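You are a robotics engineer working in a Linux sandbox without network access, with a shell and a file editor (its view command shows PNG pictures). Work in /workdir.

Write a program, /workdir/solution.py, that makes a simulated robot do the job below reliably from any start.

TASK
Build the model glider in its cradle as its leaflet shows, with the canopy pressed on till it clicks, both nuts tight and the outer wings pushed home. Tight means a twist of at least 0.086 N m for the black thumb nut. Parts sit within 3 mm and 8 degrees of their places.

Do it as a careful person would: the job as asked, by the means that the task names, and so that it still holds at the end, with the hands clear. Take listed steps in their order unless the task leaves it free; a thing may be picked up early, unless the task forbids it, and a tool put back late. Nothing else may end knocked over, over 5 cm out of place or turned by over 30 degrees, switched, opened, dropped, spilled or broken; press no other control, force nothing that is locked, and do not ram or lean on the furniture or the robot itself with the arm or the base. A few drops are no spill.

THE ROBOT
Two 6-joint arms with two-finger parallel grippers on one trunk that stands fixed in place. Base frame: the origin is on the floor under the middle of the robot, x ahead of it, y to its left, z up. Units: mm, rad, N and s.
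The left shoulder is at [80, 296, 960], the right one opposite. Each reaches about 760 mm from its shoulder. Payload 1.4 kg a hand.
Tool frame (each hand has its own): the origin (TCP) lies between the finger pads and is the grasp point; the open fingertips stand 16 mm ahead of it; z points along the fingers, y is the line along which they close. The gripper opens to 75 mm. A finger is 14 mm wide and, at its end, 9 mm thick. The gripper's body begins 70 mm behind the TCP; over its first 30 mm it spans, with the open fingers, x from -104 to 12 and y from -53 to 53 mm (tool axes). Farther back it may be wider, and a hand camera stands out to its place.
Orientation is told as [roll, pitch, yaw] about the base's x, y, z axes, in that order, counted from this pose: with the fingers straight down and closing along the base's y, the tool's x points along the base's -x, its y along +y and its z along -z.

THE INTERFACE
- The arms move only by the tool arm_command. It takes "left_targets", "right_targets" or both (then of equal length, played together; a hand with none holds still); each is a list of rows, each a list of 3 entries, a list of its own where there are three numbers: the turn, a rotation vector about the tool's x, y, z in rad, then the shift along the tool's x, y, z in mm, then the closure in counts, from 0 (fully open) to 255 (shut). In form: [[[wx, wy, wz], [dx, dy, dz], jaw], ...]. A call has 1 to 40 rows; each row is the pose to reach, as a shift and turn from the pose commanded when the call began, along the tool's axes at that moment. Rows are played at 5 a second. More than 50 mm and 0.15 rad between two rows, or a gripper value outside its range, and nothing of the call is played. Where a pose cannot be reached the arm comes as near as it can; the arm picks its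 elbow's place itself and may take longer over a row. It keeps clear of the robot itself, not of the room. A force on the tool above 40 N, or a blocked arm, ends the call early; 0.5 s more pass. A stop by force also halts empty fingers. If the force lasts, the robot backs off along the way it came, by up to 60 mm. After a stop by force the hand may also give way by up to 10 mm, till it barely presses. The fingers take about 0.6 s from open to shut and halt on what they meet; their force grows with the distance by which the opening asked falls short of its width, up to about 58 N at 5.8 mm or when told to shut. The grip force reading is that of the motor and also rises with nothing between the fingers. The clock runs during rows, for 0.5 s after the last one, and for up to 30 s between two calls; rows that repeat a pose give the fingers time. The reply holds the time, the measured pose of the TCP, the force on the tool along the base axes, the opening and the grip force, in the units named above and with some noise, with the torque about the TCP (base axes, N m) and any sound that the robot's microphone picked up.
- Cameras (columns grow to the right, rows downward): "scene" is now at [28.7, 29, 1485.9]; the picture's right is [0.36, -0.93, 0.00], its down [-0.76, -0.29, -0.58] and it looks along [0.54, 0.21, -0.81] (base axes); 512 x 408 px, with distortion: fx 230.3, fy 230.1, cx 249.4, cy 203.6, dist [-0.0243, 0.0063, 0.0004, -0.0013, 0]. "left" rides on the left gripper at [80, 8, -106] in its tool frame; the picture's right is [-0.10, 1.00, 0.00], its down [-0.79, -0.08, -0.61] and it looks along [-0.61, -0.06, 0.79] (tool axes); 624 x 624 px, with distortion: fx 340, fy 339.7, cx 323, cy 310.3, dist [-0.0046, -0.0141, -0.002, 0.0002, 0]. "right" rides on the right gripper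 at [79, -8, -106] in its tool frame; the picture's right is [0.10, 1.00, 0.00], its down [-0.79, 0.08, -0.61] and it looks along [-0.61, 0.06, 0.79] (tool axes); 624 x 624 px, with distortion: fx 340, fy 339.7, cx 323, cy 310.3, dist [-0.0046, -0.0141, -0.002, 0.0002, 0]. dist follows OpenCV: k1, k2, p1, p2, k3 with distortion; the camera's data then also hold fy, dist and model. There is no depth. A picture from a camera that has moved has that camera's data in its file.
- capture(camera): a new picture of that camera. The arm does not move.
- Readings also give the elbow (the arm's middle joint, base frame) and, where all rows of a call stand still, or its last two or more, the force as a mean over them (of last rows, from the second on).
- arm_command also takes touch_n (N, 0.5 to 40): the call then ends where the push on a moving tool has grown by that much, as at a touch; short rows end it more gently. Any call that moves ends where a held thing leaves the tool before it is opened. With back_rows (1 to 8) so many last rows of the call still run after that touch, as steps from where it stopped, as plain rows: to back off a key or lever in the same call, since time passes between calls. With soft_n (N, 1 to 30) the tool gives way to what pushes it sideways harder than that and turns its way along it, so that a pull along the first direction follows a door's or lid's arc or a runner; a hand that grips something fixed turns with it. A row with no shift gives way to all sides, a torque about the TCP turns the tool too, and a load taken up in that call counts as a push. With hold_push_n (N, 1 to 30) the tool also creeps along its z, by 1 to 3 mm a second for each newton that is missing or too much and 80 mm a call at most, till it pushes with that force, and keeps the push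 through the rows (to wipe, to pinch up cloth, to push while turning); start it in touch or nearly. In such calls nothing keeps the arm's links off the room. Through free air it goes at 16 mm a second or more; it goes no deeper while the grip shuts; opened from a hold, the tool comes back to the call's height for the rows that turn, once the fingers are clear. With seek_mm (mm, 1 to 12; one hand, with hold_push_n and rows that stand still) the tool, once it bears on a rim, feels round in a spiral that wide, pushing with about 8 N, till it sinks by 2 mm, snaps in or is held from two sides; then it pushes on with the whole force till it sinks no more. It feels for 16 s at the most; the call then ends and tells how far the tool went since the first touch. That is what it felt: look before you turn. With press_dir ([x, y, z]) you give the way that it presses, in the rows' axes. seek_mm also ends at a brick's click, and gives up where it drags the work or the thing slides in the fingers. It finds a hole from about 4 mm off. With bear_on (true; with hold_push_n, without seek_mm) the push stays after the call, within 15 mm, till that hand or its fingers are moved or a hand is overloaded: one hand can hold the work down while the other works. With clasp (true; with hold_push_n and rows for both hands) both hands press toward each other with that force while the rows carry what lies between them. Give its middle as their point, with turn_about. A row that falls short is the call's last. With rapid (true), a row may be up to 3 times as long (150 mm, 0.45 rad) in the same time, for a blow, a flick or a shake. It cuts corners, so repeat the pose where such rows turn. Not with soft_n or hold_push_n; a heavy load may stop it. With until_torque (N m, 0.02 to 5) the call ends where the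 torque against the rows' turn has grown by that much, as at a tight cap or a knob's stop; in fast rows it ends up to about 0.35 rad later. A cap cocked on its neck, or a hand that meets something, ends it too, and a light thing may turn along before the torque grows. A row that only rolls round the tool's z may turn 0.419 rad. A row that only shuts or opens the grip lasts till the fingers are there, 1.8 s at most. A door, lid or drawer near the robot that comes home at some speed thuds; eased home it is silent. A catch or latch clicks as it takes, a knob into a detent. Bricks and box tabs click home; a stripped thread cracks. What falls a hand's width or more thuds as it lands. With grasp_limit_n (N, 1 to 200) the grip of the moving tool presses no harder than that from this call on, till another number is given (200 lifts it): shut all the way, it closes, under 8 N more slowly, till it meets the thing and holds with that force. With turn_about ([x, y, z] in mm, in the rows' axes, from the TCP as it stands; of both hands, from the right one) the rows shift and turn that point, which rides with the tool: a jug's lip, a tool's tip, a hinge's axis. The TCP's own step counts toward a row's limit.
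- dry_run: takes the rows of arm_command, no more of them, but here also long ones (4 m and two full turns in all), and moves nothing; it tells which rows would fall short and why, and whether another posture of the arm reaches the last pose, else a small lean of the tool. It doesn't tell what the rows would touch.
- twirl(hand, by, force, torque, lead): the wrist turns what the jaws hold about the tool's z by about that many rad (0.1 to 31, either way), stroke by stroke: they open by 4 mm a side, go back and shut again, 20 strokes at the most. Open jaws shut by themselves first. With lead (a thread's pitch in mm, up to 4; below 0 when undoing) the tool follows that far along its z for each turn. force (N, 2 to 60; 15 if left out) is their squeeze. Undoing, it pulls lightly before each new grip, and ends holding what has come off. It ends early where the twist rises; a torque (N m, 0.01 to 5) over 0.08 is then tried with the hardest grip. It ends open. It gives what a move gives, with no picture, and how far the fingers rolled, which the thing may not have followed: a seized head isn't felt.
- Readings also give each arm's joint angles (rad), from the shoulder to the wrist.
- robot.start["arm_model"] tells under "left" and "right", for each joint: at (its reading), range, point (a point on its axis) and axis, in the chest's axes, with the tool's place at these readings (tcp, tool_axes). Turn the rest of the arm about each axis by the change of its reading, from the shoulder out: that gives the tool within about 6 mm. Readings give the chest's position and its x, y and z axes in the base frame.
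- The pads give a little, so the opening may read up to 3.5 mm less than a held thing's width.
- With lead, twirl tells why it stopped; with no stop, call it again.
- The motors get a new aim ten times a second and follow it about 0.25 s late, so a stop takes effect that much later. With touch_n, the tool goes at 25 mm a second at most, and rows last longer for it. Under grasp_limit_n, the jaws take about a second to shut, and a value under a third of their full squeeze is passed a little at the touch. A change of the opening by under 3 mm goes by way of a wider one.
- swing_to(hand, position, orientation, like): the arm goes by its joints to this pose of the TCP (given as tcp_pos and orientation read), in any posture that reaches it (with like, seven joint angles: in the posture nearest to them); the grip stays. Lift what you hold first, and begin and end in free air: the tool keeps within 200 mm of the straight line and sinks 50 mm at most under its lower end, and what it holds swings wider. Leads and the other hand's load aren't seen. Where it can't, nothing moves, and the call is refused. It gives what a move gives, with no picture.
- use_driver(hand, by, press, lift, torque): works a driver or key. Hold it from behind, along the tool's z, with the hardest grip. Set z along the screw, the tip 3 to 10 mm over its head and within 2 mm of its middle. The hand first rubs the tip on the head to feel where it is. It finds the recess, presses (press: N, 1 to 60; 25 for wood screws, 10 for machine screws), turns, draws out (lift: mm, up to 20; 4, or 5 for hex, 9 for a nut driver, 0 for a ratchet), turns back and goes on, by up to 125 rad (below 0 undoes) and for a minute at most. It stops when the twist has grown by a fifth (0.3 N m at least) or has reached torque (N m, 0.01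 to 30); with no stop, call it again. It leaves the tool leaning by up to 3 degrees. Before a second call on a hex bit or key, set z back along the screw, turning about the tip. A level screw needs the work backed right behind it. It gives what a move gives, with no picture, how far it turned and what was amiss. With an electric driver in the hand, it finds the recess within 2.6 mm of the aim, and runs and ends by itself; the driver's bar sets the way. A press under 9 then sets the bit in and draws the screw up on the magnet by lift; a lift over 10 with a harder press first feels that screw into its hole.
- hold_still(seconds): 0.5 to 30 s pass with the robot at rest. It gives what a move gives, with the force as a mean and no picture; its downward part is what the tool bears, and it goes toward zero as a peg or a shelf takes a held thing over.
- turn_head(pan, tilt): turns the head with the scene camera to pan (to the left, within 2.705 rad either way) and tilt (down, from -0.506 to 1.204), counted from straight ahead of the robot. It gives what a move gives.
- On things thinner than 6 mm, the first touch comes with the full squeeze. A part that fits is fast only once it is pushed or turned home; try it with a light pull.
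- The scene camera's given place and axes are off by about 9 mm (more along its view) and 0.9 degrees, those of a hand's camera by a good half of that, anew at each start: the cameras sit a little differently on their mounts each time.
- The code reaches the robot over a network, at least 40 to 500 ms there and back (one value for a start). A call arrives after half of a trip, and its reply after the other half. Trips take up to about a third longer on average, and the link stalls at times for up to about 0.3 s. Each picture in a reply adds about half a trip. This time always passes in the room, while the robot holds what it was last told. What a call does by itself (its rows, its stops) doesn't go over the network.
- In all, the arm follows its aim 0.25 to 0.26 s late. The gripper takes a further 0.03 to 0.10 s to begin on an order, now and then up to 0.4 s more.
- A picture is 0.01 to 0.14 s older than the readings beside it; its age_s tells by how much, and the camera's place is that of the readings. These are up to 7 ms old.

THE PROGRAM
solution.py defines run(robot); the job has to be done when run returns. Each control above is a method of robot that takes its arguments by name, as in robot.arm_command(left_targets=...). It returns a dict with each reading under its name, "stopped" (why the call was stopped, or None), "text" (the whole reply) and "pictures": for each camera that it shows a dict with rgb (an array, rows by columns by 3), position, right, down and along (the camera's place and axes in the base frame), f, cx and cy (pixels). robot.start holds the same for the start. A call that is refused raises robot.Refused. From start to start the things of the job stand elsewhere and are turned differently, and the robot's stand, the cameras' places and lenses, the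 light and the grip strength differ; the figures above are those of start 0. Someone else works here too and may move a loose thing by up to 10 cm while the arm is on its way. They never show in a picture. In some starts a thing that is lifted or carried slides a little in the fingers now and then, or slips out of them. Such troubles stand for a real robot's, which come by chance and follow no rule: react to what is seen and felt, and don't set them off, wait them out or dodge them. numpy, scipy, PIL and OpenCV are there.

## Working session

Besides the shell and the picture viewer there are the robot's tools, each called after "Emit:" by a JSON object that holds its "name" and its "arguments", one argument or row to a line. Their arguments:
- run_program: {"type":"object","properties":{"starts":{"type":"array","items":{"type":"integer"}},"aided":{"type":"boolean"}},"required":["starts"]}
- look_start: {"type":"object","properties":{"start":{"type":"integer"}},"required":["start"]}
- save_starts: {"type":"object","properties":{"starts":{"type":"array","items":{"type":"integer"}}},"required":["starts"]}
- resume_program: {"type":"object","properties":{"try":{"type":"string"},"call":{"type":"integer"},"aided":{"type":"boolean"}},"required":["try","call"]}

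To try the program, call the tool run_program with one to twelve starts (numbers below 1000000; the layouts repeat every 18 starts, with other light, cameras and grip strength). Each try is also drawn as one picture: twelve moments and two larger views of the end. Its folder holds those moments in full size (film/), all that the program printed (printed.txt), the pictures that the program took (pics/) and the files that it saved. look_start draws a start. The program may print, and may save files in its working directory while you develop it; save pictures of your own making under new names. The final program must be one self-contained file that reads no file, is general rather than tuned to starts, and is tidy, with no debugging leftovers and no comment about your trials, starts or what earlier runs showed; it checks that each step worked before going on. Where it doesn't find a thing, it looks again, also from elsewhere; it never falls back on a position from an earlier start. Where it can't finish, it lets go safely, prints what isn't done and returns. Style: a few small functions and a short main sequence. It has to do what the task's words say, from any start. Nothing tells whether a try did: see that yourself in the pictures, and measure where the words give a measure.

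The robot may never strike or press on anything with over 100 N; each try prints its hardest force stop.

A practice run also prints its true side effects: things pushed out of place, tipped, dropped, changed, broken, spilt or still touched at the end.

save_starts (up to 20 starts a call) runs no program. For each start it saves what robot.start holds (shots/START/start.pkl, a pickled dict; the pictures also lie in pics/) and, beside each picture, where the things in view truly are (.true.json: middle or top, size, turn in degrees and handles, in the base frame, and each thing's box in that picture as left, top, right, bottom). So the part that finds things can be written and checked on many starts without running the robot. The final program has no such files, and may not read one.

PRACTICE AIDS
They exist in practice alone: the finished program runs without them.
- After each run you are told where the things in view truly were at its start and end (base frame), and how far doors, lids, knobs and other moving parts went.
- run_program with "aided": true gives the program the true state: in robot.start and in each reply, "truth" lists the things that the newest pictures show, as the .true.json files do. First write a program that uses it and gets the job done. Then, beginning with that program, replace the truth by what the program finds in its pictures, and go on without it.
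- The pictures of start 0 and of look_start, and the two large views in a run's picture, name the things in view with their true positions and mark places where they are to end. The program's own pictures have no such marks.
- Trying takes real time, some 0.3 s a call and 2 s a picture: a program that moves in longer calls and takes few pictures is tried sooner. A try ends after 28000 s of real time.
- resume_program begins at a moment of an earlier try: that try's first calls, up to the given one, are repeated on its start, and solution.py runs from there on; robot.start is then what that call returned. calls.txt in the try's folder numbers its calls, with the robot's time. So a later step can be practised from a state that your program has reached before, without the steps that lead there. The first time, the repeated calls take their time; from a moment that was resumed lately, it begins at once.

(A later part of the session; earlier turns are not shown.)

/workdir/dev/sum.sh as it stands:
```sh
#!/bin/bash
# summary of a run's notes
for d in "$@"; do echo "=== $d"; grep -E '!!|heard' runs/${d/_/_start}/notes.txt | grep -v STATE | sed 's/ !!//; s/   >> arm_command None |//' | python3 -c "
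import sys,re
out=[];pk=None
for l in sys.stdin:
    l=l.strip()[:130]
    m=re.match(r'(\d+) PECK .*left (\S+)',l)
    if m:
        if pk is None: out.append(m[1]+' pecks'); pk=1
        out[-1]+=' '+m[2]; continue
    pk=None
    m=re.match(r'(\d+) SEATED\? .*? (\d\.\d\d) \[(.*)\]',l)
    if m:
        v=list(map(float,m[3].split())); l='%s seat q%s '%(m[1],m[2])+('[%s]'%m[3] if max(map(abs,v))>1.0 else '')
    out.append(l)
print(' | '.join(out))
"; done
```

Emit:
{"name": "run_program", "arguments": {
  "starts": [90,92,93,98,101,107,96,106,103,105,91,95],
  "aided": true
}}

```text
start 90: the program ran to its end; ended at 752 s after 298 calls; force stops 0; side effects: none; picture: runs/027_start90/film.png
truly, at the start (base frame, mm): white fuselage middle [506.0, -175.0, 783.0], turned -95.0 degrees; yellow flight battery middle [510.0, 197.0, 752.0], turned 170.0 degrees; white wing centre middle [520.0, -14.0, 763.0], turned -93.0 degrees; orange tailplane middle [607.0, -18.0, 761.0], turned -93.0 degrees; grey motor pod middle [452.0, 191.0, 769.0], turned 91.0 degrees; red outer wing middle [388.0, -23.0, 763.0], turned -91.0 degrees; green outer wing middle [377.0, 286.0, 763.0], turned -92.0 degrees; blue canopy middle [401.0, 446.0, 751.0], turned 16.0 degrees; black thumb nut middle [469.0, 450.0, 745.0], turned 14.0 degrees; black thumb nut middle [508.0, 415.0, 745.0], turned -89.0 degrees; green wing's holder middle [377.0, 274.0, 749.0], turned -92.0 degrees; fuselage holder middle [512.0, -175.0, 756.0], turned -95.0 degrees; wing jig middle [439.0, 730.0, 763.0], turned -90.0 degrees
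truly, at the end (base frame, mm): white fuselage middle [519.0, 130.0, 798.0], turned -90.0 degrees; white wing centre middle [520.0, -13.0, 763.0], turned -93.0 degrees; orange tailplane middle [613.0, -19.0, 761.0], turned -53.0 degrees; grey motor pod middle [473.0, 350.0, 769.0], turned 0.0 degrees; blue fin middle [622.0, 274.0, 782.0], turned -76.0 degrees; red outer wing middle [388.0, -23.0, 763.0], turned -91.0 degrees; green outer wing middle [377.0, 286.0, 763.0], turned -92.0 degrees; blue canopy middle [410.0, 130.0, 811.0], turned -89.0 degrees; wing jig middle [439.0, 730.0, 763.0], turned -90.0 degrees; green wing's holder middle [377.0, 274.0, 749.0], turned -92.0 degrees
Stopped, as neither arm can push the tailplane round. Not done: tailplane, wing centre, wing nut, tail nut, fin, pod, green wing, red wing
298 END t=690 cpu=111

start 92: the program ran to its end; ended at 1908 s after 941 calls; force stops 0; side effects: none; picture: runs/027_start92/film.png
truly, at the start (base frame, mm): white fuselage middle [477.0, -384.0, 783.0], turned -86.0 degrees; brass nose weight middle [514.0, 49.0, 752.0], turned -68.0 degrees; yellow flight battery middle [487.0, 6.0, 752.0], turned 106.0 degrees; white wing centre middle [484.0, -225.0, 763.0], turned -87.0 degrees; orange tailplane middle [571.0, -220.0, 761.0], turned -87.0 degrees; grey motor pod middle [635.0, 181.0, 769.0], turned -80.0 degrees; blue fin middle [607.0, -6.0, 782.0], turned -87.0 degrees; red outer wing middle [366.0, -213.0, 763.0], turned -92.0 degrees; green outer wing middle [382.0, 115.0, 763.0], turned -83.0 degrees; blue canopy middle [501.0, 163.0, 751.0], turned -80.0 degrees; black thumb nut middle [507.0, 241.0, 745.0], turned 150.0 degrees; black thumb nut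 middle [574.0, 133.0, 745.0], turned -84.0 degrees; red wing's holder middle [367.0, -201.0, 749.0], turned -92.0 degrees; wing jig middle [439.0, 530.0, 763.0], turned -90.0 degrees; tailplane holder middle [529.0, -222.0, 749.0], turned -87.0 degrees; fuselage holder middle [484.0, -384.0, 756.0], turned -86.0 degrees
truly, at the end (base frame, mm): white fuselage middle [519.0, -70.0, 797.0], turned -90.0 degrees; white wing centre middle [491.0, -70.0, 821.0], turned -90.0 degrees; orange tailplane middle [643.0, -69.0, 805.0], turned -90.0 degrees; grey motor pod middle [539.0, -70.0, 831.0], turned -90.0 degrees; blue fin middle [688.0, -70.0, 824.0], turned -90.0 degrees; red outer wing middle [493.0, -199.0, 829.0], turned -90.0 degrees; green outer wing middle [490.0, 59.0, 829.0], turned -90.0 degrees; blue canopy middle [410.0, -70.0, 811.0], turned -89.0 degrees; black thumb nut middle [637.0, -70.0, 813.0], turned 103.0 degrees; black thumb nut middle [481.0, -70.0, 831.0], turned -157.0 degrees; wing jig middle [439.0, 530.0, 763.0], turned -90.0 degrees; fuselage holder middle [484.0, -384.0, 756.0], turned -86.0 degrees; brass joiner tube middle [577.0, 530.0, 762.0], turned -90.0 degrees; red wing's holder middle [367.0, -201.0, 749.0], turned -92.0 degrees
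941 END t=1814 cpu=154

start 93: the program ran to its end; ended at 2192 s after 1175 calls; force stops 0; side effects: none; picture: runs/027_start93/film.png
truly, at the start (base frame, mm): white fuselage middle [564.0, -285.0, 783.0], turned -85.0 degrees; brass nose weight middle [570.0, 287.0, 752.0], turned -75.0 degrees; yellow flight battery middle [556.0, 382.0, 752.0], turned 107.0 degrees; white wing centre middle [519.0, -110.0, 763.0], turned -117.0 degrees; orange tailplane middle [597.0, -149.0, 761.0], turned -117.0 degrees; grey motor pod middle [463.0, 328.0, 769.0], turned -110.0 degrees; blue fin middle [578.0, 112.0, 782.0], turned -60.0 degrees; red outer wing middle [396.0, -117.0, 763.0], turned -105.0 degrees; green outer wing middle [385.0, 185.0, 763.0], turned -113.0 degrees; blue canopy middle [384.0, 375.0, 751.0], turned 171.0 degrees; black thumb nut middle [670.0, 344.0, 745.0], turned -67.0 degrees; black thumb nut middle [618.0, 270.0, 745.0], turned -47.0 degrees; red wing's holder middle [399.0, -105.0, 749.0], turned -105.0 degrees; wing jig middle [439.0, 630.0, 763.0], turned -90.0 degrees; tailplane holder middle [559.0, -130.0, 749.0], turned -117.0 degrees; green wing's holder middle [380.0, 174.0, 749.0], turned -113.0 degrees
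truly, at the end (base frame, mm): white fuselage middle [519.0, 30.0, 797.0], turned -90.0 degrees; white wing centre middle [491.0, 30.0, 821.0], turned -92.0 degrees; orange tailplane middle [644.0, 30.0, 805.0], turned -90.0 degrees; grey motor pod middle [539.0, 30.0, 831.0], turned -90.0 degrees; blue fin middle [688.0, 30.0, 824.0], turned -90.0 degrees; red outer wing middle [487.0, -99.0, 829.0], turned -92.0 degrees; green outer wing middle [494.0, 160.0, 829.0], turned -91.0 degrees; blue canopy middle [410.0, 30.0, 811.0], turned -90.0 degrees; black thumb nut middle [637.0, 30.0, 813.0], turned -127.0 degrees; black thumb nut middle [481.0, 30.0, 831.0], turned -97.0 degrees; wing jig middle [439.0, 630.0, 763.0], turned -90.0 degrees
1175 END t=2078 cpu=175

start 98: the program ran to its end; ended at 2219 s after 1057 calls; force stops 0; side effects: none; picture: runs/027_start98/film.png
truly, at the start (base frame, mm): white fuselage middle [602.0, -283.0, 783.0], turned -88.0 degrees; brass nose weight middle [516.0, 85.0, 752.0], turned -114.0 degrees; yellow flight battery middle [338.0, 64.0, 752.0], turned 100.0 degrees; white wing centre middle [480.0, -95.0, 763.0], turned -76.0 degrees; orange tailplane middle [564.0, -74.0, 761.0], turned -76.0 degrees; grey motor pod middle [639.0, 360.0, 769.0], turned -106.0 degrees; blue fin middle [495.0, 177.0, 782.0], turned -86.0 degrees; red outer wing middle [377.0, -146.0, 763.0], turned -92.0 degrees; green outer wing middle [367.0, 182.0, 763.0], turned -79.0 degrees; blue canopy middle [421.0, 355.0, 751.0], turned -53.0 degrees; black thumb nut middle [566.0, 371.0, 745.0], turned -112.0 degrees; black thumb nut middle [563.0, 138.0, 745.0], turned -69.0 degrees; wing jig middle [439.0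, 630.0, 763.0], turned -90.0 degrees; red wing's holder middle [377.0, -134.0, 749.0], turned -92.0 degrees; green wing's holder middle [370.0, 170.0, 749.0], turned -79.0 degrees; brass joiner tube middle [577.0, 630.0, 762.0], turned -90.0 degrees
truly, at the end (base frame, mm): white fuselage middle [518.0, 30.0, 797.0], turned -90.0 degrees; white wing centre middle [489.0, 31.0, 821.0], turned -92.0 degrees; orange tailplane middle [642.0, 31.0, 805.0], turned -90.0 degrees; grey motor pod middle [639.0, 360.0, 769.0], turned -106.0 degrees; blue fin middle [495.0, 177.0, 782.0], turned -86.0 degrees; red outer wing middle [377.0, -146.0, 763.0], turned -92.0 degrees; green outer wing middle [367.0, 182.0, 763.0], turned -79.0 degrees; blue canopy middle [409.0, 30.0, 811.0], turned -90.0 degrees; black thumb nut middle [635.0, 30.0, 818.0], turned 105.0 degrees; black thumb nut middle [479.0, 30.0, 831.0], turned -104.0 degrees; wing jig middle [439.0, 630.0, 763.0], turned -90.0 degrees
Stopped, as the right hand has caught on something. Not done: tail nut, fin, pod, green wing, red wing
1057 END t=1969 cpu=183

start 101: the program ran to its end; ended at 551 s after 218 calls; force stops 0; side effects: none; picture: runs/027_start101/film.png
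truly, at the start (base frame, mm): white fuselage middle [454.0, -323.0, 783.0], turned -88.0 degrees; brass nose weight middle [265.0, 281.0, 752.0], turned 110.0 degrees; yellow flight battery middle [394.0, 262.0, 752.0], turned -137.0 degrees; white wing centre middle [453.0, -125.0, 763.0], turned -115.0 degrees; orange tailplane middle [532.0, -162.0, 761.0], turned -115.0 degrees; grey motor pod middle [426.0, 87.0, 769.0], turned -52.0 degrees; blue fin middle [584.0, 58.0, 782.0], turned -80.0 degrees; red outer wing middle [309.0, -164.0, 763.0], turned -92.0 degrees; green outer wing middle [332.0, 129.0, 763.0], turned -88.0 degrees; blue canopy middle [466.0, 193.0, 751.0], turned -107.0 degrees; black thumb nut middle [449.0, 276.0, 745.0], turned -68.0 degrees; black thumb nut middle [499.0, 256.0, 745.0], turned -125.0 degrees; red wing's holder middle [309.0, -152.0, 749.0], turned -92.0 degrees; green wing's holder middle [332.0, 117.0, 749.0], turned -88.0 degrees; fuselage holder middle [460.0, -322.0, 756.0], turned -88.0 degrees; tailplane holder middle [494.0, -144.0, 749.0], turned -115.0 degrees
truly, at the end (base frame, mm): white fuselage middle [468.0, -20.0, 798.0], turned -90.0 degrees; brass nose weight middle [341.0, -20.0, 798.0], turned 171.0 degrees; yellow flight battery middle [375.0, -20.0, 798.0], turned -90.0 degrees; white wing centre middle [453.0, -125.0, 763.0], turned -115.0 degrees; orange tailplane middle [532.0, -162.0, 761.0], turned -115.0 degrees; grey motor pod middle [426.0, 87.0, 769.0], turned -52.0 degrees; blue fin middle [569.0, 139.0, 782.0], turned -80.0 degrees; red outer wing middle [309.0, -164.0, 763.0], turned -92.0 degrees; green outer wing middle [332.0, 129.0, 763.0], turned -88.0 degrees; blue canopy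 middle [420.0, 159.0, 751.0], turned -112.0 degrees; black thumb nut middle [449.0, 276.0, 745.0], turned -68.0 degrees; black thumb nut middle [499.0, 256.0, 745.0], turned -125.0 degrees; wing jig middle [389.0, 580.0, 763.0], turned -90.0 degrees; brass joiner tube middle [527.0, 580.0, 762.0], turned -90.0 degrees; spruce spar middle [550.0, 580.0, 761.0], turned -90.0 degrees; fuselage holder middle [460.0, -322.0, 756.0], turned -88.0 degrees
Stopped, as neither arm can bring the canopy to its seat. Not done: canopy, tailplane, wing centre, wing nut, tail nut, fin, pod, green wing, red wing
218 END t=558 cpu=94

start 107: the program ran to its end; ended at 2387 s after 1229 calls; force stops 0; side effects: none; picture: runs/027_start107/film.png
truly, at the start (base frame, mm): white fuselage middle [499.0, -374.0, 783.0], turned -91.0 degrees; brass nose weight middle [359.0, 180.0, 752.0], turned 57.0 degrees; yellow flight battery middle [565.0, 170.0, 752.0], turned 151.0 degrees; white wing centre middle [481.0, -203.0, 763.0], turned -79.0 degrees; orange tailplane middle [566.0, -187.0, 761.0], turned -79.0 degrees; grey motor pod middle [581.0, 255.0, 769.0], turned -165.0 degrees; blue fin middle [574.0, 31.0, 782.0], turned -87.0 degrees; red outer wing middle [381.0, -239.0, 763.0], turned -91.0 degrees; green outer wing middle [370.0, 69.0, 763.0], turned -90.0 degrees; blue canopy middle [459.0, 164.0, 751.0], turned -28.0 degrees; black thumb nut middle [496.0, 259.0, 745.0], turned 156.0 degrees; black thumb nut middle [491.0, 65.0, 745.0], turned -117.0 degrees; red wing's holder middle [382.0, -227.0, 749.0], turned -91.0 degrees; wing jig middle [439.0, 530.0, 763.0], turned -90.0 degrees; tailplane holder middle [525.0, -195.0, 749.0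], turned -79.0 degrees; fuselage holder middle [505.0, -374.0, 756.0], turned -91.0 degrees
truly, at the end (base frame, mm): white fuselage middle [518.0, -70.0, 797.0], turned -90.0 degrees; white wing centre middle [489.0, -70.0, 821.0], turned -89.0 degrees; orange tailplane middle [643.0, -69.0, 805.0], turned -93.0 degrees; grey motor pod middle [581.0, 255.0, 769.0], turned -165.0 degrees; blue fin middle [574.0, 31.0, 782.0], turned -87.0 degrees; red outer wing middle [381.0, -239.0, 763.0], turned -91.0 degrees; green outer wing middle [370.0, 69.0, 763.0], turned -90.0 degrees; blue canopy middle [410.0, -70.0, 811.0], turned -90.0 degrees; black thumb nut middle [635.0, -69.0, 814.0], turned 45.0 degrees; black thumb nut middle [480.0, -70.0, 831.0], turned -143.0 degrees; wing jig middle [439.0, 530.0, 763.0], turned -90.0 degrees; fuselage holder middle [505.0, -374.0, 756.0], turned -91.0 degrees; fifth rib middle [359.0, 827.0, 762.0], turned 0.0 degrees; red wing's holder middle [382.0, -227.0, 749.0], turned -91.0 degrees; brass joiner tube middle [577.0, 530.0, 762.0], turned -90.0 degrees; third rib middle [391.0, 831.0, 762.0], turned 0.0 degrees
Stopped, as the tail nut could not be found. Not done: tail nut, fin, pod, green wing, red wing
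1229 END t=2013 cpu=160

start 96: the program ran to its end; ended at 1922 s after 921 calls; force stops 0; side effects: none; picture: runs/027_start96/film.png
truly, at the start (base frame, mm): white fuselage middle [582.0, -177.0, 783.0], turned -91.0 degrees; brass nose weight middle [281.0, 402.0, 752.0], turned -111.0 degrees; yellow flight battery middle [413.0, 336.0, 752.0], turned 61.0 degrees; white wing centre middle [472.0, -1.0, 763.0], turned -111.0 degrees; orange tailplane middle [553.0, -33.0, 761.0], turned -111.0 degrees; grey motor pod middle [397.0, 186.0, 769.0], turned 86.0 degrees; blue fin middle [502.0, 211.0, 782.0], turned -102.0 degrees; red outer wing middle [314.0, -14.0, 763.0], turned -90.0 degrees; green outer wing middle [306.0, 240.0, 763.0], turned -84.0 degrees; blue canopy middle [600.0, 487.0, 751.0], turned 67.0 degrees; black thumb nut middle [359.0, 454.0, 745.0], turned 9.0 degrees; black thumb nut middle [473.0, 400.0, 745.0], turned -61.0 degrees; red wing's holder middle [314.0, -2.0, 749.0], turned -90.0 degrees; green wing's holder middle [307.0, 228.0, 749.0], turned -84.0 degrees; fin holder middle [501.0, 252.0, 750.0], turned -102.0 degrees; tailplane holder middle [514.0, -17.0, 749.0], turned -111.0 degrees
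truly, at the end (base frame, mm): white fuselage middle [468.0, 130.0, 797.0], turned -90.0 degrees; white wing centre middle [439.0, 130.0, 821.0], turned -90.0 degrees; orange tailplane middle [593.0, 131.0, 805.0], turned -91.0 degrees; grey motor pod middle [488.0, 130.0, 831.0], turned -90.0 degrees; blue fin middle [636.0, 130.0, 824.0], turned -90.0 degrees; red outer wing middle [440.0, 1.0, 829.0], turned -90.0 degrees; green outer wing middle [440.0, 259.0, 829.0], turned -90.0 degrees; blue canopy middle [360.0, 130.0, 811.0], turned -90.0 degrees; black thumb nut middle [430.0, 130.0, 831.0], turned -115.0 degrees; wing jig middle [389.0, 730.0, 763.0], turned -90.0 degrees; green wing's holder middle [307.0, 228.0, 749.0], turned -84.0 degrees
921 END t=1806 cpu=170

start 106: the program ran to its end; ended at 2137 s after 1033 calls; force stops 0; side effects: none; picture: runs/027_start106/film.png
truly, at the start (base frame, mm): white fuselage middle [512.0, -334.0, 783.0], turned -84.0 degrees; brass nose weight middle [377.0, 37.0, 752.0], turned 100.0 degrees; yellow flight battery middle [427.0, 347.0, 752.0], turned 86.0 degrees; white wing centre middle [403.0, -159.0, 763.0], turned -125.0 degrees; orange tailplane middle [475.0, -209.0, 761.0], turned -125.0 degrees; grey motor pod middle [470.0, 102.0, 769.0], turned -38.0 degrees; blue fin middle [516.0, 39.0, 782.0], turned -88.0 degrees; red outer wing middle [257.0, -145.0, 763.0], turned -90.0 degrees; green outer wing middle [283.0, 198.0, 763.0], turned -91.0 degrees; blue canopy middle [388.0, 134.0, 751.0], turned -2.0 degrees; black thumb nut middle [451.0, 170.0, 745.0], turned -115.0 degrees; black thumb nut middle [558.0, 113.0, 745.0], turned 89.0 degrees; red wing's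 holder middle [257.0, -133.0, 749.0], turned -90.0 degrees; tailplane holder middle [440.0, -185.0, 749.0], turned -125.0 degrees; wing jig middle [339.0, 580.0, 763.0], turned -90.0 degrees; fuselage holder middle [519.0, -333.0, 756.0], turned -84.0 degrees
truly, at the end (base frame, mm): white fuselage middle [418.0, -20.0, 797.0], turned -90.0 degrees; white wing centre middle [390.0, -20.0, 821.0], turned -92.0 degrees; orange tailplane middle [543.0, -21.0, 805.0], turned -90.0 degrees; grey motor pod middle [438.0, -20.0, 831.0], turned -90.0 degrees; blue fin middle [587.0, -20.0, 824.0], turned -90.0 degrees; red outer wing middle [383.0, -150.0, 829.0], turned -94.0 degrees; green outer wing middle [396.0, 109.0, 829.0], turned -92.0 degrees; blue canopy middle [310.0, -20.0, 811.0], turned -90.0 degrees; black thumb nut middle [380.0, -20.0, 831.0], turned 2.0 degrees; black thumb nut middle [536.0, -20.0, 813.0], turned 23.0 degrees; wing jig middle [339.0, 580.0, 763.0], turned -90.0 degrees; brass joiner tube middle [477.0, 580.0, 762.0], turned -90.0 degrees; spruce spar middle [500.0, 580.0, 761.0], turned -90.0 degrees; spruce spar middle [523.0, 580.0, 761.0], turned -90.0 degrees; green wing's holder middle [258.0, 217.0, 749.0], turned -74.0 degrees; stick holder middle [525.0, 580.0, 751.0], turned -90.0 degrees
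1033 END t=2001 cpu=176

start 103: the program ran to its end; ended at 22 s after 9 calls; force stops 0; side effects: none; picture: runs/027_start103/film.png
truly, at the start (base frame, mm): white fuselage middle [421.0, -330.0, 783.0], turned -91.0 degrees; brass nose weight middle [527.0, 124.0, 752.0], turned -156.0 degrees; yellow flight battery middle [395.0, 190.0, 752.0], turned 180.0 degrees; white wing centre middle [481.0, -204.0, 763.0], turned -59.0 degrees; orange tailplane middle [556.0, -159.0, 761.0], turned -59.0 degrees; grey motor pod middle [442.0, 31.0, 769.0], turned -84.0 degrees; blue fin middle [601.0, 52.0, 782.0], turned -86.0 degrees; red outer wing middle [326.0, -142.0, 763.0], turned -119.0 degrees; green outer wing middle [320.0, 160.0, 763.0], turned -94.0 degrees; blue canopy middle [302.0, 311.0, 751.0], turned -171.0 degrees; black thumb nut middle [522.0, 286.0, 745.0], turned -92.0 degrees; black thumb nut middle [606.0, 216.0, 745.0], turned -121.0 degrees; green wing's holder middle [319.0, 148.0, 749.0], turned -94.0 degrees; red wing's holder middle [332.0, -132.0, 749.0], turned -119.0 degrees; fuselage holder middle [427.0, -330.0, 756.0], turned -91.0 degrees; tailplane holder middle [520.0, -181.0, 749.0], turned -59.0 degrees
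truly, at the end (base frame, mm): white fuselage middle [421.0, -330.0, 783.0], turned -91.0 degrees; brass nose weight middle [527.0, 124.0, 752.0], turned -156.0 degrees; yellow flight battery middle [395.0, 190.0, 752.0], turned 180.0 degrees; white wing centre middle [481.0, -204.0, 763.0], turned -59.0 degrees; orange tailplane middle [556.0, -159.0, 761.0], turned -59.0 degrees; grey motor pod middle [442.0, 31.0, 769.0], turned -84.0 degrees; blue fin middle [601.0, 52.0, 782.0], turned -86.0 degrees; red outer wing middle [326.0, -142.0, 763.0], turned -119.0 degrees; green outer wing middle [320.0, 160.0, 763.0], turned -94.0 degrees; blue canopy middle [302.0, 311.0, 751.0], turned -171.0 degrees; black thumb nut middle [522.0, 286.0, 745.0], turned -92.0 degrees; black thumb nut middle [606.0, 216.0, 745.0], turned -121.0 degrees; wing jig middle [389.0, 580.0, 763.0], turned -90.0 degrees; fuselage holder middle [427.0, -330.0, 756.0], turned -91.0 degrees; brass joiner tube middle [527.0, 580.0, 762.0], turned -90.0 degrees; spruce spar middle [550.0, 580.0, 761.0], turned -90.0 degrees
Stopped, as no clear way for the left arm. Not done: fuselage, battery, weight, canopy, tailplane, wing centre, wing nut, tail nut, fin, pod, green wing, red wing
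9 END t=21 cpu=6

start 105: the program ran to its end; ended at 77 s after 28 calls; force stops 0; side effects: none; picture: runs/027_start105/film.png
truly, at the start (base frame, mm): white fuselage middle [488.0, -317.0, 783.0], turned -96.0 degrees; brass nose weight middle [357.0, 287.0, 752.0], turned 175.0 degrees; yellow flight battery middle [228.0, 343.0, 752.0], turned 153.0 degrees; white wing centre middle [424.0, -180.0, 763.0], turned -87.0 degrees; orange tailplane middle [511.0, -175.0, 761.0], turned -87.0 degrees; grey motor pod middle [389.0, 120.0, 769.0], turned 17.0 degrees; blue fin middle [499.0, 78.0, 782.0], turned -90.0 degrees; red outer wing middle [301.0, -167.0, 763.0], turned -76.0 degrees; green outer wing middle [287.0, 113.0, 763.0], turned -101.0 degrees; blue canopy middle [465.0, 265.0, 751.0], turned 118.0 degrees; black thumb nut middle [381.0, 235.0, 745.0], turned 129.0 degrees; black thumb nut middle [558.0, 64.0, 745.0], turned 149.0 degrees; red wing's holder middle [298.0, -155.0, 749.0], turned -76.0 degrees; wing jig middle [339.0, 580.0, 763.0], turned -90.0 degrees; tailplane holder middle [469.0, -178.0, 749.0], turned -87.0 degrees; brass joiner tube middle [477.0, 580.0, 762.0], turned -90.0 degrees
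truly, at the end (base frame, mm): white fuselage middle [488.0, -317.0, 783.0], turned -96.0 degrees; brass nose weight middle [357.0, 287.0, 752.0], turned 175.0 degrees; yellow flight battery middle [228.0, 343.0, 752.0], turned 153.0 degrees; white wing centre middle [424.0, -180.0, 763.0], turned -87.0 degrees; orange tailplane middle [511.0, -175.0, 761.0], turned -87.0 degrees; grey motor pod middle [389.0, 120.0, 769.0], turned 17.0 degrees; blue fin middle [499.0, 78.0, 782.0], turned -90.0 degrees; red outer wing middle [301.0, -167.0, 763.0], turned -76.0 degrees; green outer wing middle [287.0, 113.0, 763.0], turned -101.0 degrees; blue canopy middle [465.0, 265.0, 751.0], turned 118.0 degrees; black thumb nut middle [381.0, 235.0, 745.0], turned 129.0 degrees; black thumb nut middle [558.0, 64.0, 745.0], turned 149.0 degrees; wing jig middle [339.0, 580.0, 763.0], turned -90.0 degrees; brass joiner tube middle [477.0, 580.0, 762.0], turned -90.0 degrees; spruce spar middle [500.0, 580.0, 761.0], turned -90.0 degrees; spruce spar middle [523.0, 580.0, 761.0], turned -90.0 degrees
Stopped, as no clear way for the right arm. Not done: fuselage, battery, weight, canopy, tailplane, wing centre, wing nut, tail nut, fin, pod, green wing, red wing
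28 END t=77 cpu=15

start 91: the program ran to its end; ended at 2188 s after 973 calls; force stops 0; side effects: none; picture: runs/027_start91/film.png
truly, at the start (base frame, mm): white fuselage middle [521.0, -233.0, 783.0], turned -92.0 degrees; brass nose weight middle [381.0, 431.0, 752.0], turned -156.0 degrees; yellow flight battery middle [353.0, 62.0, 752.0], turned -23.0 degrees; white wing centre middle [497.0, -81.0, 763.0], turned -99.0 degrees; orange tailplane middle [583.0, -94.0, 761.0], turned -99.0 degrees; grey motor pod middle [496.0, 217.0, 769.0], turned 54.0 degrees; blue fin middle [633.0, 153.0, 782.0], turned -82.0 degrees; red outer wing middle [353.0, -82.0, 763.0], turned -96.0 degrees; green outer wing middle [369.0, 188.0, 763.0], turned -64.0 degrees; blue canopy middle [476.0, 383.0, 751.0], turned 47.0 degrees; black thumb nut middle [620.0, 378.0, 745.0], turned -77.0 degrees; black thumb nut middle [587.0, 294.0, 745.0], turned -72.0 degrees; wing jig middle [439.0, 680.0, 763.0], turned -90.0 degrees; fuselage holder middle [528.0, -233.0, 756.0], turned -92.0 degrees; green wing's holder middle [374.0, 177.0, 749.0], turned -64.0 degrees
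truly, at the end (base frame, mm): white fuselage middle [519.0, 80.0, 797.0], turned -90.0 degrees; white wing centre middle [490.0, 80.0, 821.0], turned -90.0 degrees; orange tailplane middle [643.0, 81.0, 805.0], turned -91.0 degrees; grey motor pod middle [539.0, 80.0, 831.0], turned -90.0 degrees; blue fin middle [688.0, 80.0, 824.0], turned -90.0 degrees; red outer wing middle [490.0, -49.0, 829.0], turned -90.0 degrees; green outer wing middle [490.0, 209.0, 829.0], turned -90.0 degrees; blue canopy middle [410.0, 80.0, 811.0], turned -90.0 degrees; black thumb nut middle [481.0, 80.0, 831.0], turned 141.0 degrees; wing jig middle [439.0, 680.0, 763.0], turned -90.0 degrees
973 END t=1917 cpu=164

start 95: the program ran to its end; ended at 1882 s after 899 calls; force stops 0; side effects: none; picture: runs/027_start95/film.png
truly, at the start (base frame, mm): white fuselage middle [490.0, -227.0, 783.0], turned -96.0 degrees; brass nose weight middle [348.0, 143.0, 752.0], turned 5.0 degrees; yellow flight battery middle [425.0, 400.0, 752.0], turned 14.0 degrees; white wing centre middle [454.0, -93.0, 763.0], turned -56.0 degrees; orange tailplane middle [527.0, -45.0, 761.0], turned -56.0 degrees; grey motor pod middle [481.0, 202.0, 769.0], turned -57.0 degrees; blue fin middle [571.0, 156.0, 782.0], turned -92.0 degrees; red outer wing middle [301.0, -63.0, 763.0], turned -94.0 degrees; green outer wing middle [376.0, 262.0, 763.0], turned -87.0 degrees; blue canopy middle [557.0, 455.0, 751.0], turned 113.0 degrees; black thumb nut middle [589.0, 389.0, 745.0], turned 4.0 degrees; black thumb nut middle [513.0, 348.0, 745.0], turned -96.0 degrees; red wing's holder middle [302.0, -51.0, 749.0], turned -94.0 degrees; tailplane holder middle [492.0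, -68.0, 749.0], turned -56.0 degrees; fuselage holder middle [497.0, -228.0, 756.0], turned -96.0 degrees; wing jig middle [389.0, 680.0, 763.0], turned -90.0 degrees
truly, at the end (base frame, mm): white fuselage middle [468.0, 80.0, 797.0], turned -90.0 degrees; white wing centre middle [439.0, 80.0, 821.0], turned -90.0 degrees; orange tailplane middle [592.0, 80.0, 805.0], turned -90.0 degrees; grey motor pod middle [488.0, 80.0, 831.0], turned -90.0 degrees; blue fin middle [636.0, 80.0, 824.0], turned -90.0 degrees; red outer wing middle [440.0, -49.0, 829.0], turned -90.0 degrees; green outer wing middle [439.0, 209.0, 829.0], turned -90.0 degrees; blue canopy middle [359.0, 80.0, 811.0], turned -91.0 degrees; black thumb nut middle [585.0, 80.0, 813.0], turned -30.0 degrees; black thumb nut middle [429.0, 80.0, 831.0], turned -164.0 degrees; wing jig middle [389.0, 680.0, 763.0], turned -90.0 degrees; green wing's holder middle [377.0, 250.0, 749.0], turned -87.0 degrees; brass joiner tube middle [527.0, 680.0, 762.0], turned -90.0 degrees; spruce spar middle [550.0, 680.0, 761.0], turned -90.0 degrees
899 END t=1803 cpu=164
```

```bash
cd /workdir; mv old/src_026 old/src_027; dev/sum.sh 027_90 027_101 | sed 's/PLAN /\n/g' | cut -c1-900; for s in 92 93 98 107 96 106 91 95; do echo "== $s"; dev/sum.sh 027_$s | sed 's/PLAN /\n/g' | grep -E '^(tailplane|wing centre|wing nut|tail nut)' | cut -c1-700; done
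```

```text
=== 027_90
49 SURVEY batter 1.00 tail n 1.00 | 49 STOPOVER pod left 1.1 [464.9 335.3 740.0 0.0 0.0 1.6] | 73 STOPOVER fin left 1.4 [599.8 260.2 759.7 0.0 -0.0 0.3] | 94 pecks 19.6 16.5 12.7 8.2 4.5 0.4 | 110 STOPOVER tailplane None 0.0 [5.7 8.2 0.0 0.0 0.0 1.0] | 110 POKE right 3.5 [-12 -52 9 4 -27 18] | 120 WRENCHED [-5.63 -4.29 -0.59 0.00 -0.00 -0.78] | 120 WRENCH left -0.8 [-4 6 18 -20 -36 -54] [0.61 4.38 0.79 -0.00 0.00 0.49] | 137 WRENCHED [-3.88 -5.69 1.83 -0.00 -0.00 -0.25] | 137 TROUBLE tailplane neither arm can push the tailplane round | 137 STOPOVER tailplane None 0.0 [-4.4 0.2 1.0 -0.0 0.0 0.2] | 137 TROUBLE tailplane neither arm can push the tailplane round | 137 STOPOVER tailplane None 0.0 [-4.4 0.2 1.0 -0.0 0.0 0.2] | 137 TROUBLE tailplane neither arm can push the tailplane round | 137 
fuselage right 1.7 [12 0 29 0 -45 0] | 155 pecks 11.5 9.2 8.8 7.7 6.0 1.9 0.2 0.8 -0.5 | 177 seat q0.62  | 177 
battery left 1.7 [-2 0 33 0 -10 0] | 198 pecks 16.6 15.3 14.0 13.3 8.4 5.9 3.8 0.5 0.6 0.6 | 222 seat q0.88 [-0.1 -0.4 0.2 0.3 1.1 0.1] | 222 
weight left 1.8 [4 1 34 -36 -5 -161] | 242 pecks 19.2 15.7 11.1 7.9 3.8 -0.4 -0.5 -0.4 | 262 seat q0.65  | 262 
canopy left 2.0 [6 -0 19 0 -10 0] | 280 pecks 16.2 13.5 9.7 7.6 5.1 | 289 heard: snap | 290 pecks 1.0 | 296 seat q0.58  | 296 STOPOVER tailplane None 0.0 [-4.4 0.2 1.0 -0.0 0.0 0.2] | 296 TROUBLE tailplane neither arm can push the tailplane round | 296 STOPOVER tailplane None 0.0 [-4.4 0.2 1.0 -0.0 0.0 0.2] | 296 TROUBLE tailplane neither arm can push the tailplane round | 296 STOPOVER tailplane None 0.0 [-4.4 0.2 1.0 -0.0 0.0 0.2] | 296 TROUBLE tailplane neither arm can push the tailplane round | 296 STOPOVER tailplane None 0.0 [-4.4 0.2 1.0 -0.0 0.0 0.2] | 296 TROUBLE tailplane neither arm can push the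 tailplane round | 296 STOPOVER tailplane None 0.0 [-4.4 0.2 1.0 -0.0 0.0 0.2] | 296 TROUBLE tailplane neither arm can push the tailplane round | 296 STOPOVER tailplane None 0.0 [-4.4 0.2 1.0 -0.0 0.0 0.2] | 296 TROUBLE tailplane neither arm can push the tailplane round | 296 STOPOVER tai
=== 027_101
63 SURVEY batter 0.97 weight 1.09 fin 0.96 | 63 STOPOVER fin left 1.2 [548.5 128.4 759.7 0.0 -0.0 0.2] | 83 pecks 20.7 15.6 10.4 5.2 0.9 | 97 
fuselage right 1.3 [15 0 30 0 -25 0] | 119 pecks 13.4 9.7 6.1 3.0 0.3 0.2 -0.2 | 137 seat q0.78  | 137 
battery left 1.5 [1 -0 33 8 -0 179] | 156 pecks 20.7 14.5 10.5 6.3 2.4 0.5 0.6 0.5 | 176 seat q0.85 [-0.4 0.2 -0.5 -0.5 -1.2 -0.5] | 176 
weight left 2.2 [0 0 32 0 0 -45] | 196 pecks 20.2 13.0 10.4 5.3 2.2 0.2 -1.7 | 214 seat q0.66  | 214 
canopy left 1.9 [5 -0 20 0 -15 0] | 216 TROUBLE canopy the canopy lies elsewhere | 216 TROUBLE canopy neither arm can bring the canopy to its seat | 216 TROUBLE canopy neither arm can bring the canopy to its seat | 216 TROUBLE canopy neither arm can bring the canopy to its seat | 216 TROUBLE canopy neither arm can bring the canopy to its seat | 216 TROUBLE canopy neither arm can bring the canopy to its seat | 216 TROUBLE canopy neither arm can bring the canopy to its seat | 216 TROUBLE canopy neither arm can bring the canopy to its seat | 216 TROUBLE canopy neither arm can bring the canopy to its seat | 216 TROUBLE canopy neither arm can bring the canopy to its seat | 216 STOPPED neither arm can bring the canopy to its seat | 218 END t=558 cpu=94
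== 92
tailplane right 4.4 [-0 -0 13 31 -31 86] askew -0.85 | 260 pecks 13.4 11.4 8.4 2.3 | 272 TWIST 0.90 [-1 -4 4 14 -4 -47] | 272 POKE right 1.7 [-14 -44 3 27 -34 73] | 281 TWIST 0.81 [1 0 0 0 -0 3] | 282 seat q0.80 [0.0 -0.1 0.1 0.7 -0.1 2.0] | 282 
wing centre right 3.5 [0 36 14 16 -16 89] | 284 TROUBLE wing centre there is no room to take the wing centre that way | 284 
wing centre right 3.7 [0 -46 14 23 -23 87] | 303 pecks 21.2 20.3 20.0 20.6 19.7 17.9 18.3 17.5 17.3 17.3 14.4 14.6 14.1 11.5 11.2 8.9 8.7 5.2 3.5 1.2 0.7 1.3 | 351 seat q0.87  | 351 
wing nut left 1.8 [-5 -1 19 4 -30 15] | 373 pecks 10.2 5.4 3.1 3.2 3.3 0.4 -0.3 -0.5 | 395 stroke right 24 [0.6 -1.8 19.3 -2.5 1.8 0.2] slack 4.5 | 485 turned 6.14 | 491 HEADING wing centre 0.3 | 492 seat q0.99  | 492 
tail nut left 3.2 [-7 4 17 -13 -49 -28] | 513 pecks 8.0 8.8 7.9 5.9 4.5 4.4 3.6 3.0 3.0 2.8 2.6 3.1 2.6 2.8 -0.3 -0.9 -0.2 | 553 stroke right 15 [-3.2 -6.3 18.6 -1.3 2.1 0.5] slack 5.0 | 707 turned 6.08 | 713 HEADING tailplane 0.4 | 714 seat q0.64  | 714 
== 93
tailplane right 4.8 [-0 -8 12 39 -39 83] askew -1.10 | 295 pecks 13.3 9.3 8.5 8.5 4.2 3.1 1.5 | 313 TWIST 0.92 [-1 -7 3 13 -3 -62] | 313 POKE right 2.2 [-12 -52 3 38 -37 86] | 323 TWIST 0.81 [1 0 1 0 -0 3] | 324 seat q0.82 [-0.1 0.0 0.1 0.6 0.1 2.3] | 324 
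wing centre right 3.3 [0 -47 13 31 -31 86] | 344 pecks 22.0 18.6 16.3 13.0 8.4 4.1 0.1 -0.0 0.1 | 366 seat q0.84  | 366 
wing nut left 1.8 [-1 -5 19 20 -25 73] | 384 pecks 9.6 6.7 3.6 3.5 0.2 0.1 0.2 | 403 stroke left 24 [-2.9 -2.4 19.6 -1.0 2.6 0.2] slack 4.7 | 485 turned 6.07 | 492 HEADING wing centre -1.2 | 493 seat q0.99  | 493 
tail nut left 2.3 [2 8 18 -41 -31 -98] | 513 pecks 11.4 7.6 3.8 3.0 3.0 3.0 -0.9 -0.9 -0.9 | 536 stroke left 7 [-7.4 2.3 18.1 0.4 2.3 -0.1] slack 4.7 | 853 turned 6.08 | 860 HEADING tailplane 1.3 | 861 seat q0.62  | 861 
== 98
tailplane right 4.8 [-0 -8 12 39 -39 83] askew -0.85 | 643 pecks 14.2 10.5 9.0 3.7 1.9 | 657 TWIST 0.92 [-0 -3 6 14 -4 -46] | 657 POKE right 1.9 [-14 -44 3 32 -40 72] | 666 TWIST 0.76 [1 0 1 0 -0 3] | 667 seat q0.75 [-0.0 0.1 0.0 0.4 0.1 1.9] | 667 
wing centre right 3.5 [0 -46 14 27 -27 86] | 687 pecks 22.8 21.4 20.2 18.0 16.0 14.9 11.7 10.3 8.8 6.5 3.3 1.7 0.6 0.6 | 719 seat q0.84  | 719 
wing nut left 1.8 [-4 0 20 0 -20 0] | 737 pecks 11.8 8.7 5.4 4.5 4.6 4.6 1.2 0.8 0.8 | 760 stroke left 24 [-4.5 -3.1 19.4 -0.8 2.5 0.2] slack 5.2 | 858 turned 6.07 | 865 HEADING wing centre -1.3 | 866 seat q0.98  | 866 
tail nut left 2.4 [-5 6 18 -18 -42 -42] | 884 pecks 8.8 8.8 6.2 6.0 4.1 3.3 3.3 3.8 3.5 3.4 3.2 3.1 0.2 -0.4 -0.3 | 920 stroke right 8 [-2.7 -9.6 14.7 -1.3 1.7 0.8] slack 4.8 | 926 TROUBLE tail nut the right hand has caught on something | 932 stroke right 8 [-2.7 -9.6 14.7 -1.3 1.7 0.8] slack 4.7 | 944 TROUBLE tail nut the right hand has caught on something | 950 stroke right 8 [-2.7 -9.6 14.7 -1.3 1.7 0.8] slack 4.5 | 955 TROUBLE tail nut the right hand has caught on something | 961 stroke right 8 [-2.7 -9.6 14.7 -1.3 1.7 0.8] slack 4.5 | 973 TROUBLE tail nut the right hand has caught on something | 979 stroke right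 8 [-2.7 -9.6 14.7 -1.3 1.7 0.8] slack 4.4 | 985 TROUBLE tail nut the right 
== 107
tailplane right 5.1 [-0 -0 13 31 -31 86] askew -0.85 | 248 pecks 13.7 12.8 12.6 10.7 10.7 8.6 6.6 5.2 3.5 1.3 | 272 TWIST 0.69 [-6 -2 3 4 -11 -48] | 272 POKE right 2.3 [-14 -44 3 19 -30 62] | 281 TWIST 0.84 [0 -0 0 0 -0 4] | 282 seat q0.84 [-0.0 -0.1 0.2 1.5 0.0 3.1] | 282 
wing centre right 3.5 [0 -46 14 23 -23 87] | 302 pecks 25.0 21.6 18.4 16.5 12.7 8.2 4.4 1.0 0.8 0.8 | 326 seat q0.80  | 326 
wing nut right 1.8 [-5 -1 19 4 -30 15] | 347 pecks 10.7 7.3 4.2 0.0 -1.0 -0.9 | 364 stroke right 24 [0.6 -2.8 19.5 -2.3 1.8 0.3] slack 5.1 | 446 turned 6.10 | 452 HEADING wing centre 0.6 | 453 seat q0.99  | 453 
tail nut right 2.3 [-7 -4 18 12 -44 28] | 465 TROUBLE tail nut the fingers missed the tail nut | 476 SURVEY | 476 STOPOVER tail nut left 4.9 [404.3 266.9 739.3 0.0 0.0 2.1] | 478 TROUBLE tail nut there is no room to take the tail nut that way | 478 STOPOVER tail nut left 4.6 [404.3 266.9 739.3 0.0 0.0 2.6] | 505 
tail nut right 2.3 [2 8 18 -41 -31 -98] | 526 pecks 11.9 10.0 6.7 4.0 3.1 0.4 -3.5 -5.7 -6.2 -6.4 | 551 stroke right 13 [-3.8 -5.9 18.6 -1.2 2.2 0.4] slack 0.8 | 851 TROUBLE tail nut the tail nut does not come tight | 857 stroke right 14 [-3.8 -5.9 18.6 -1.2 2.2 0.4] slack 0.8 | 1154 TROUBLE tail nut the tail nut does not come tight | 1160 TROUBLE tail nut the tail nut is not on its stud | 1227 SURVEY tail n 0.72 | 1227 TROUBLE tail nut the tail nut could not be found | 1227 STOPPED the tail nut could not be found | 1229 END t=2013 cpu=160
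== 96
tailplane right 5.1 [-0 -9 15 43 -43 82] askew -0.60 | 344 pecks 14.8 9.1 4.6 2.1 | 356 TWIST 0.53 [1 -3 3 13 -7 -32] | 356 POKE left 1.5 [-14 -44 3 9 -33 30] | 366 TWIST 0.80 [0 -0 1 0 -1 2] | 367 seat q0.78  | 367 
wing centre left 3.6 [0 46 14 -23 -23 -87] | 386 pecks 23.5 20.6 17.8 15.0 11.8 6.5 3.4 -1.2 -0.8 -0.7 | 410 seat q0.85  | 410 
wing nut left 1.6 [-2 0 19 -1 -10 -15] | 428 pecks 10.8 8.4 5.2 2.3 2.3 2.4 2.5 -0.0 -1.0 -1.2 -1.1 -0.6 | 457 stroke left 24 [-0.7 -1.8 19.3 -1.7 2.5 0.1] slack 5.0 | 555 turned 6.08 | 561 HEADING wing centre 0.2 | 562 seat q0.98  | 562 
tail nut left 1.8 [-4 1 20 -3 -25 -15] | 564 TROUBLE tail nut the tail nut lies elsewhere | 564 
tail nut left 1.8 [3 -3 20 29 -12 132] | 566 TROUBLE tail nut the tail nut lies elsewhere | 566 
tail nut left 1.9 [2 4 20 -26 -15 -117] | 587 pecks 12.8 6.7 -1.0 -1.7 -1.8 | 602 stroke left 23 [-4.9 -5.1 18.6 -1.0 2.3 0.4] slack 5.1 | 629 TROUBLE tail nut the left hand has caught on something | 635 stroke left 23 [-4.9 -5.1 18.6 -1.0 2.3 0.4] slack 3.9 | 720 turned 4.65 | 726 HEADING tailplane -0.1 | 727 seat q0.67  | 727 
== 106
tailplane right 2.9 [-0 -7 17 31 -31 86] | 254 pecks 21.0 16.3 15.7 14.6 13.6 13.5 11.1 8.0 5.0 1.7 0.2 0.1 0.1 | 284 TWIST 0.86 [-0 1 -0 0 0 -0] | 285 seat q0.85  | 285 
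wing centre right 3.4 [0 -46 14 23 -23 87] | 304 pecks 23.3 20.4 18.3 14.8 11.5 6.1 1.7 -0.2 -0.3 -0.1 | 328 seat q0.87  | 328 
wing nut left 1.7 [0 -0 18 0 0 60] | 347 pecks 9.4 6.1 2.2 -1.2 -1.1 -1.3 | 365 stroke right 24 [0.6 -1.8 19.3 -2.5 1.8 0.2] slack 5.5 | 475 turned 6.11 | 483 HEADING wing centre -2.6 | 484 seat q0.99  | 484 
tail nut left 1.9 [-0 -5 19 23 -23 87] | 506 pecks 9.1 4.5 -0.1 -0.1 -0.1 | 522 stroke right 22 [-0.4 -6.3 19.0 -1.8 1.9 0.6] slack 5.2 | 625 turned 6.08 | 631 HEADING tailplane 0.6 | 632 seat q0.64  | 632 
== 91
tailplane right 4.8 [-0 -8 12 39 -39 83] askew -1.10 | 353 pecks 15.6 8.4 6.7 1.5 | 365 TWIST 0.92 [-2 -7 4 14 -2 -63] | 365 POKE right 2.4 [-12 -52 3 39 -36 87] | 375 TWIST 0.82 [0 0 0 0 -0 3] | 376 seat q0.81 [-0.0 -0.0 0.0 0.4 -0.0 2.2] | 376 
wing centre right 3.1 [0 -46 14 27 -27 86] | 396 pecks 24.8 21.6 19.4 17.9 17.1 11.9 3.7 -0.1 -0.1 -0.1 | 420 seat q0.84  | 420 
wing nut left 1.8 [-3 -5 19 16 -27 58] | 441 pecks 10.3 7.9 5.2 1.9 -0.6 -0.5 -0.5 | 460 stroke left 24 [-0.9 -1.7 19.3 -1.6 2.5 0.1] slack 4.3 | 564 turned 6.51 | 571 HEADING wing centre -0.4 | 572 seat q0.99  | 572 
tail nut left 2.2 [-5 5 19 -16 -38 -43] | 592 pecks 9.6 6.8 4.2 3.6 3.6 -0.4 -0.6 -0.6 | 613 stroke left 12 [-6.9 -1.4 18.6 -0.2 2.4 0.1] slack 4.8 | 789 turned 6.05 | 795 HEADING tailplane 0.4 | 796 seat q0.65  | 796 
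== 95
tailplane right 4.8 [-0 -8 16 39 -39 83] askew -0.60 | 313 pecks 14.9 11.0 9.0 8.1 5.0 1.3 | 329 TWIST 0.86 [-0 -3 5 11 -7 -33] | 329 POKE left 1.6 [-14 -44 3 9 -33 31] | 340 TWIST 0.84 [1 0 0 0 -0 2] | 341 seat q0.82 [0.3 0.3 -0.1 0.6 -0.2 1.1] | 341 
wing centre left 3.5 [0 -34 14 -27 -27 -86] | 362 pecks 23.2 20.8 17.6 13.8 10.9 6.2 3.8 -0.6 -0.7 -0.5 | 386 seat q0.96  | 386 
wing nut left 1.6 [-3 2 20 -5 -19 -30] | 403 pecks 11.0 7.6 3.8 2.7 -0.3 -1.1 -1.1 | 422 stroke left 24 [-0.9 -1.7 19.3 -1.6 2.5 0.1] slack 3.8 | 520 turned 6.13 | 527 HEADING wing centre 0.2 | 528 seat q0.98  | 528 
tail nut left 1.9 [-4 -4 19 14 -33 43] | 549 pecks 10.7 7.5 6.6 6.6 3.7 4.9 1.0 0.5 0.5 | 572 stroke left 21 [-5.8 -4.0 18.6 -0.7 2.4 0.3] slack 5.0 | 671 turned 6.12 | 678 HEADING tailplane 0.8 | 679 seat q0.65  | 679 
```

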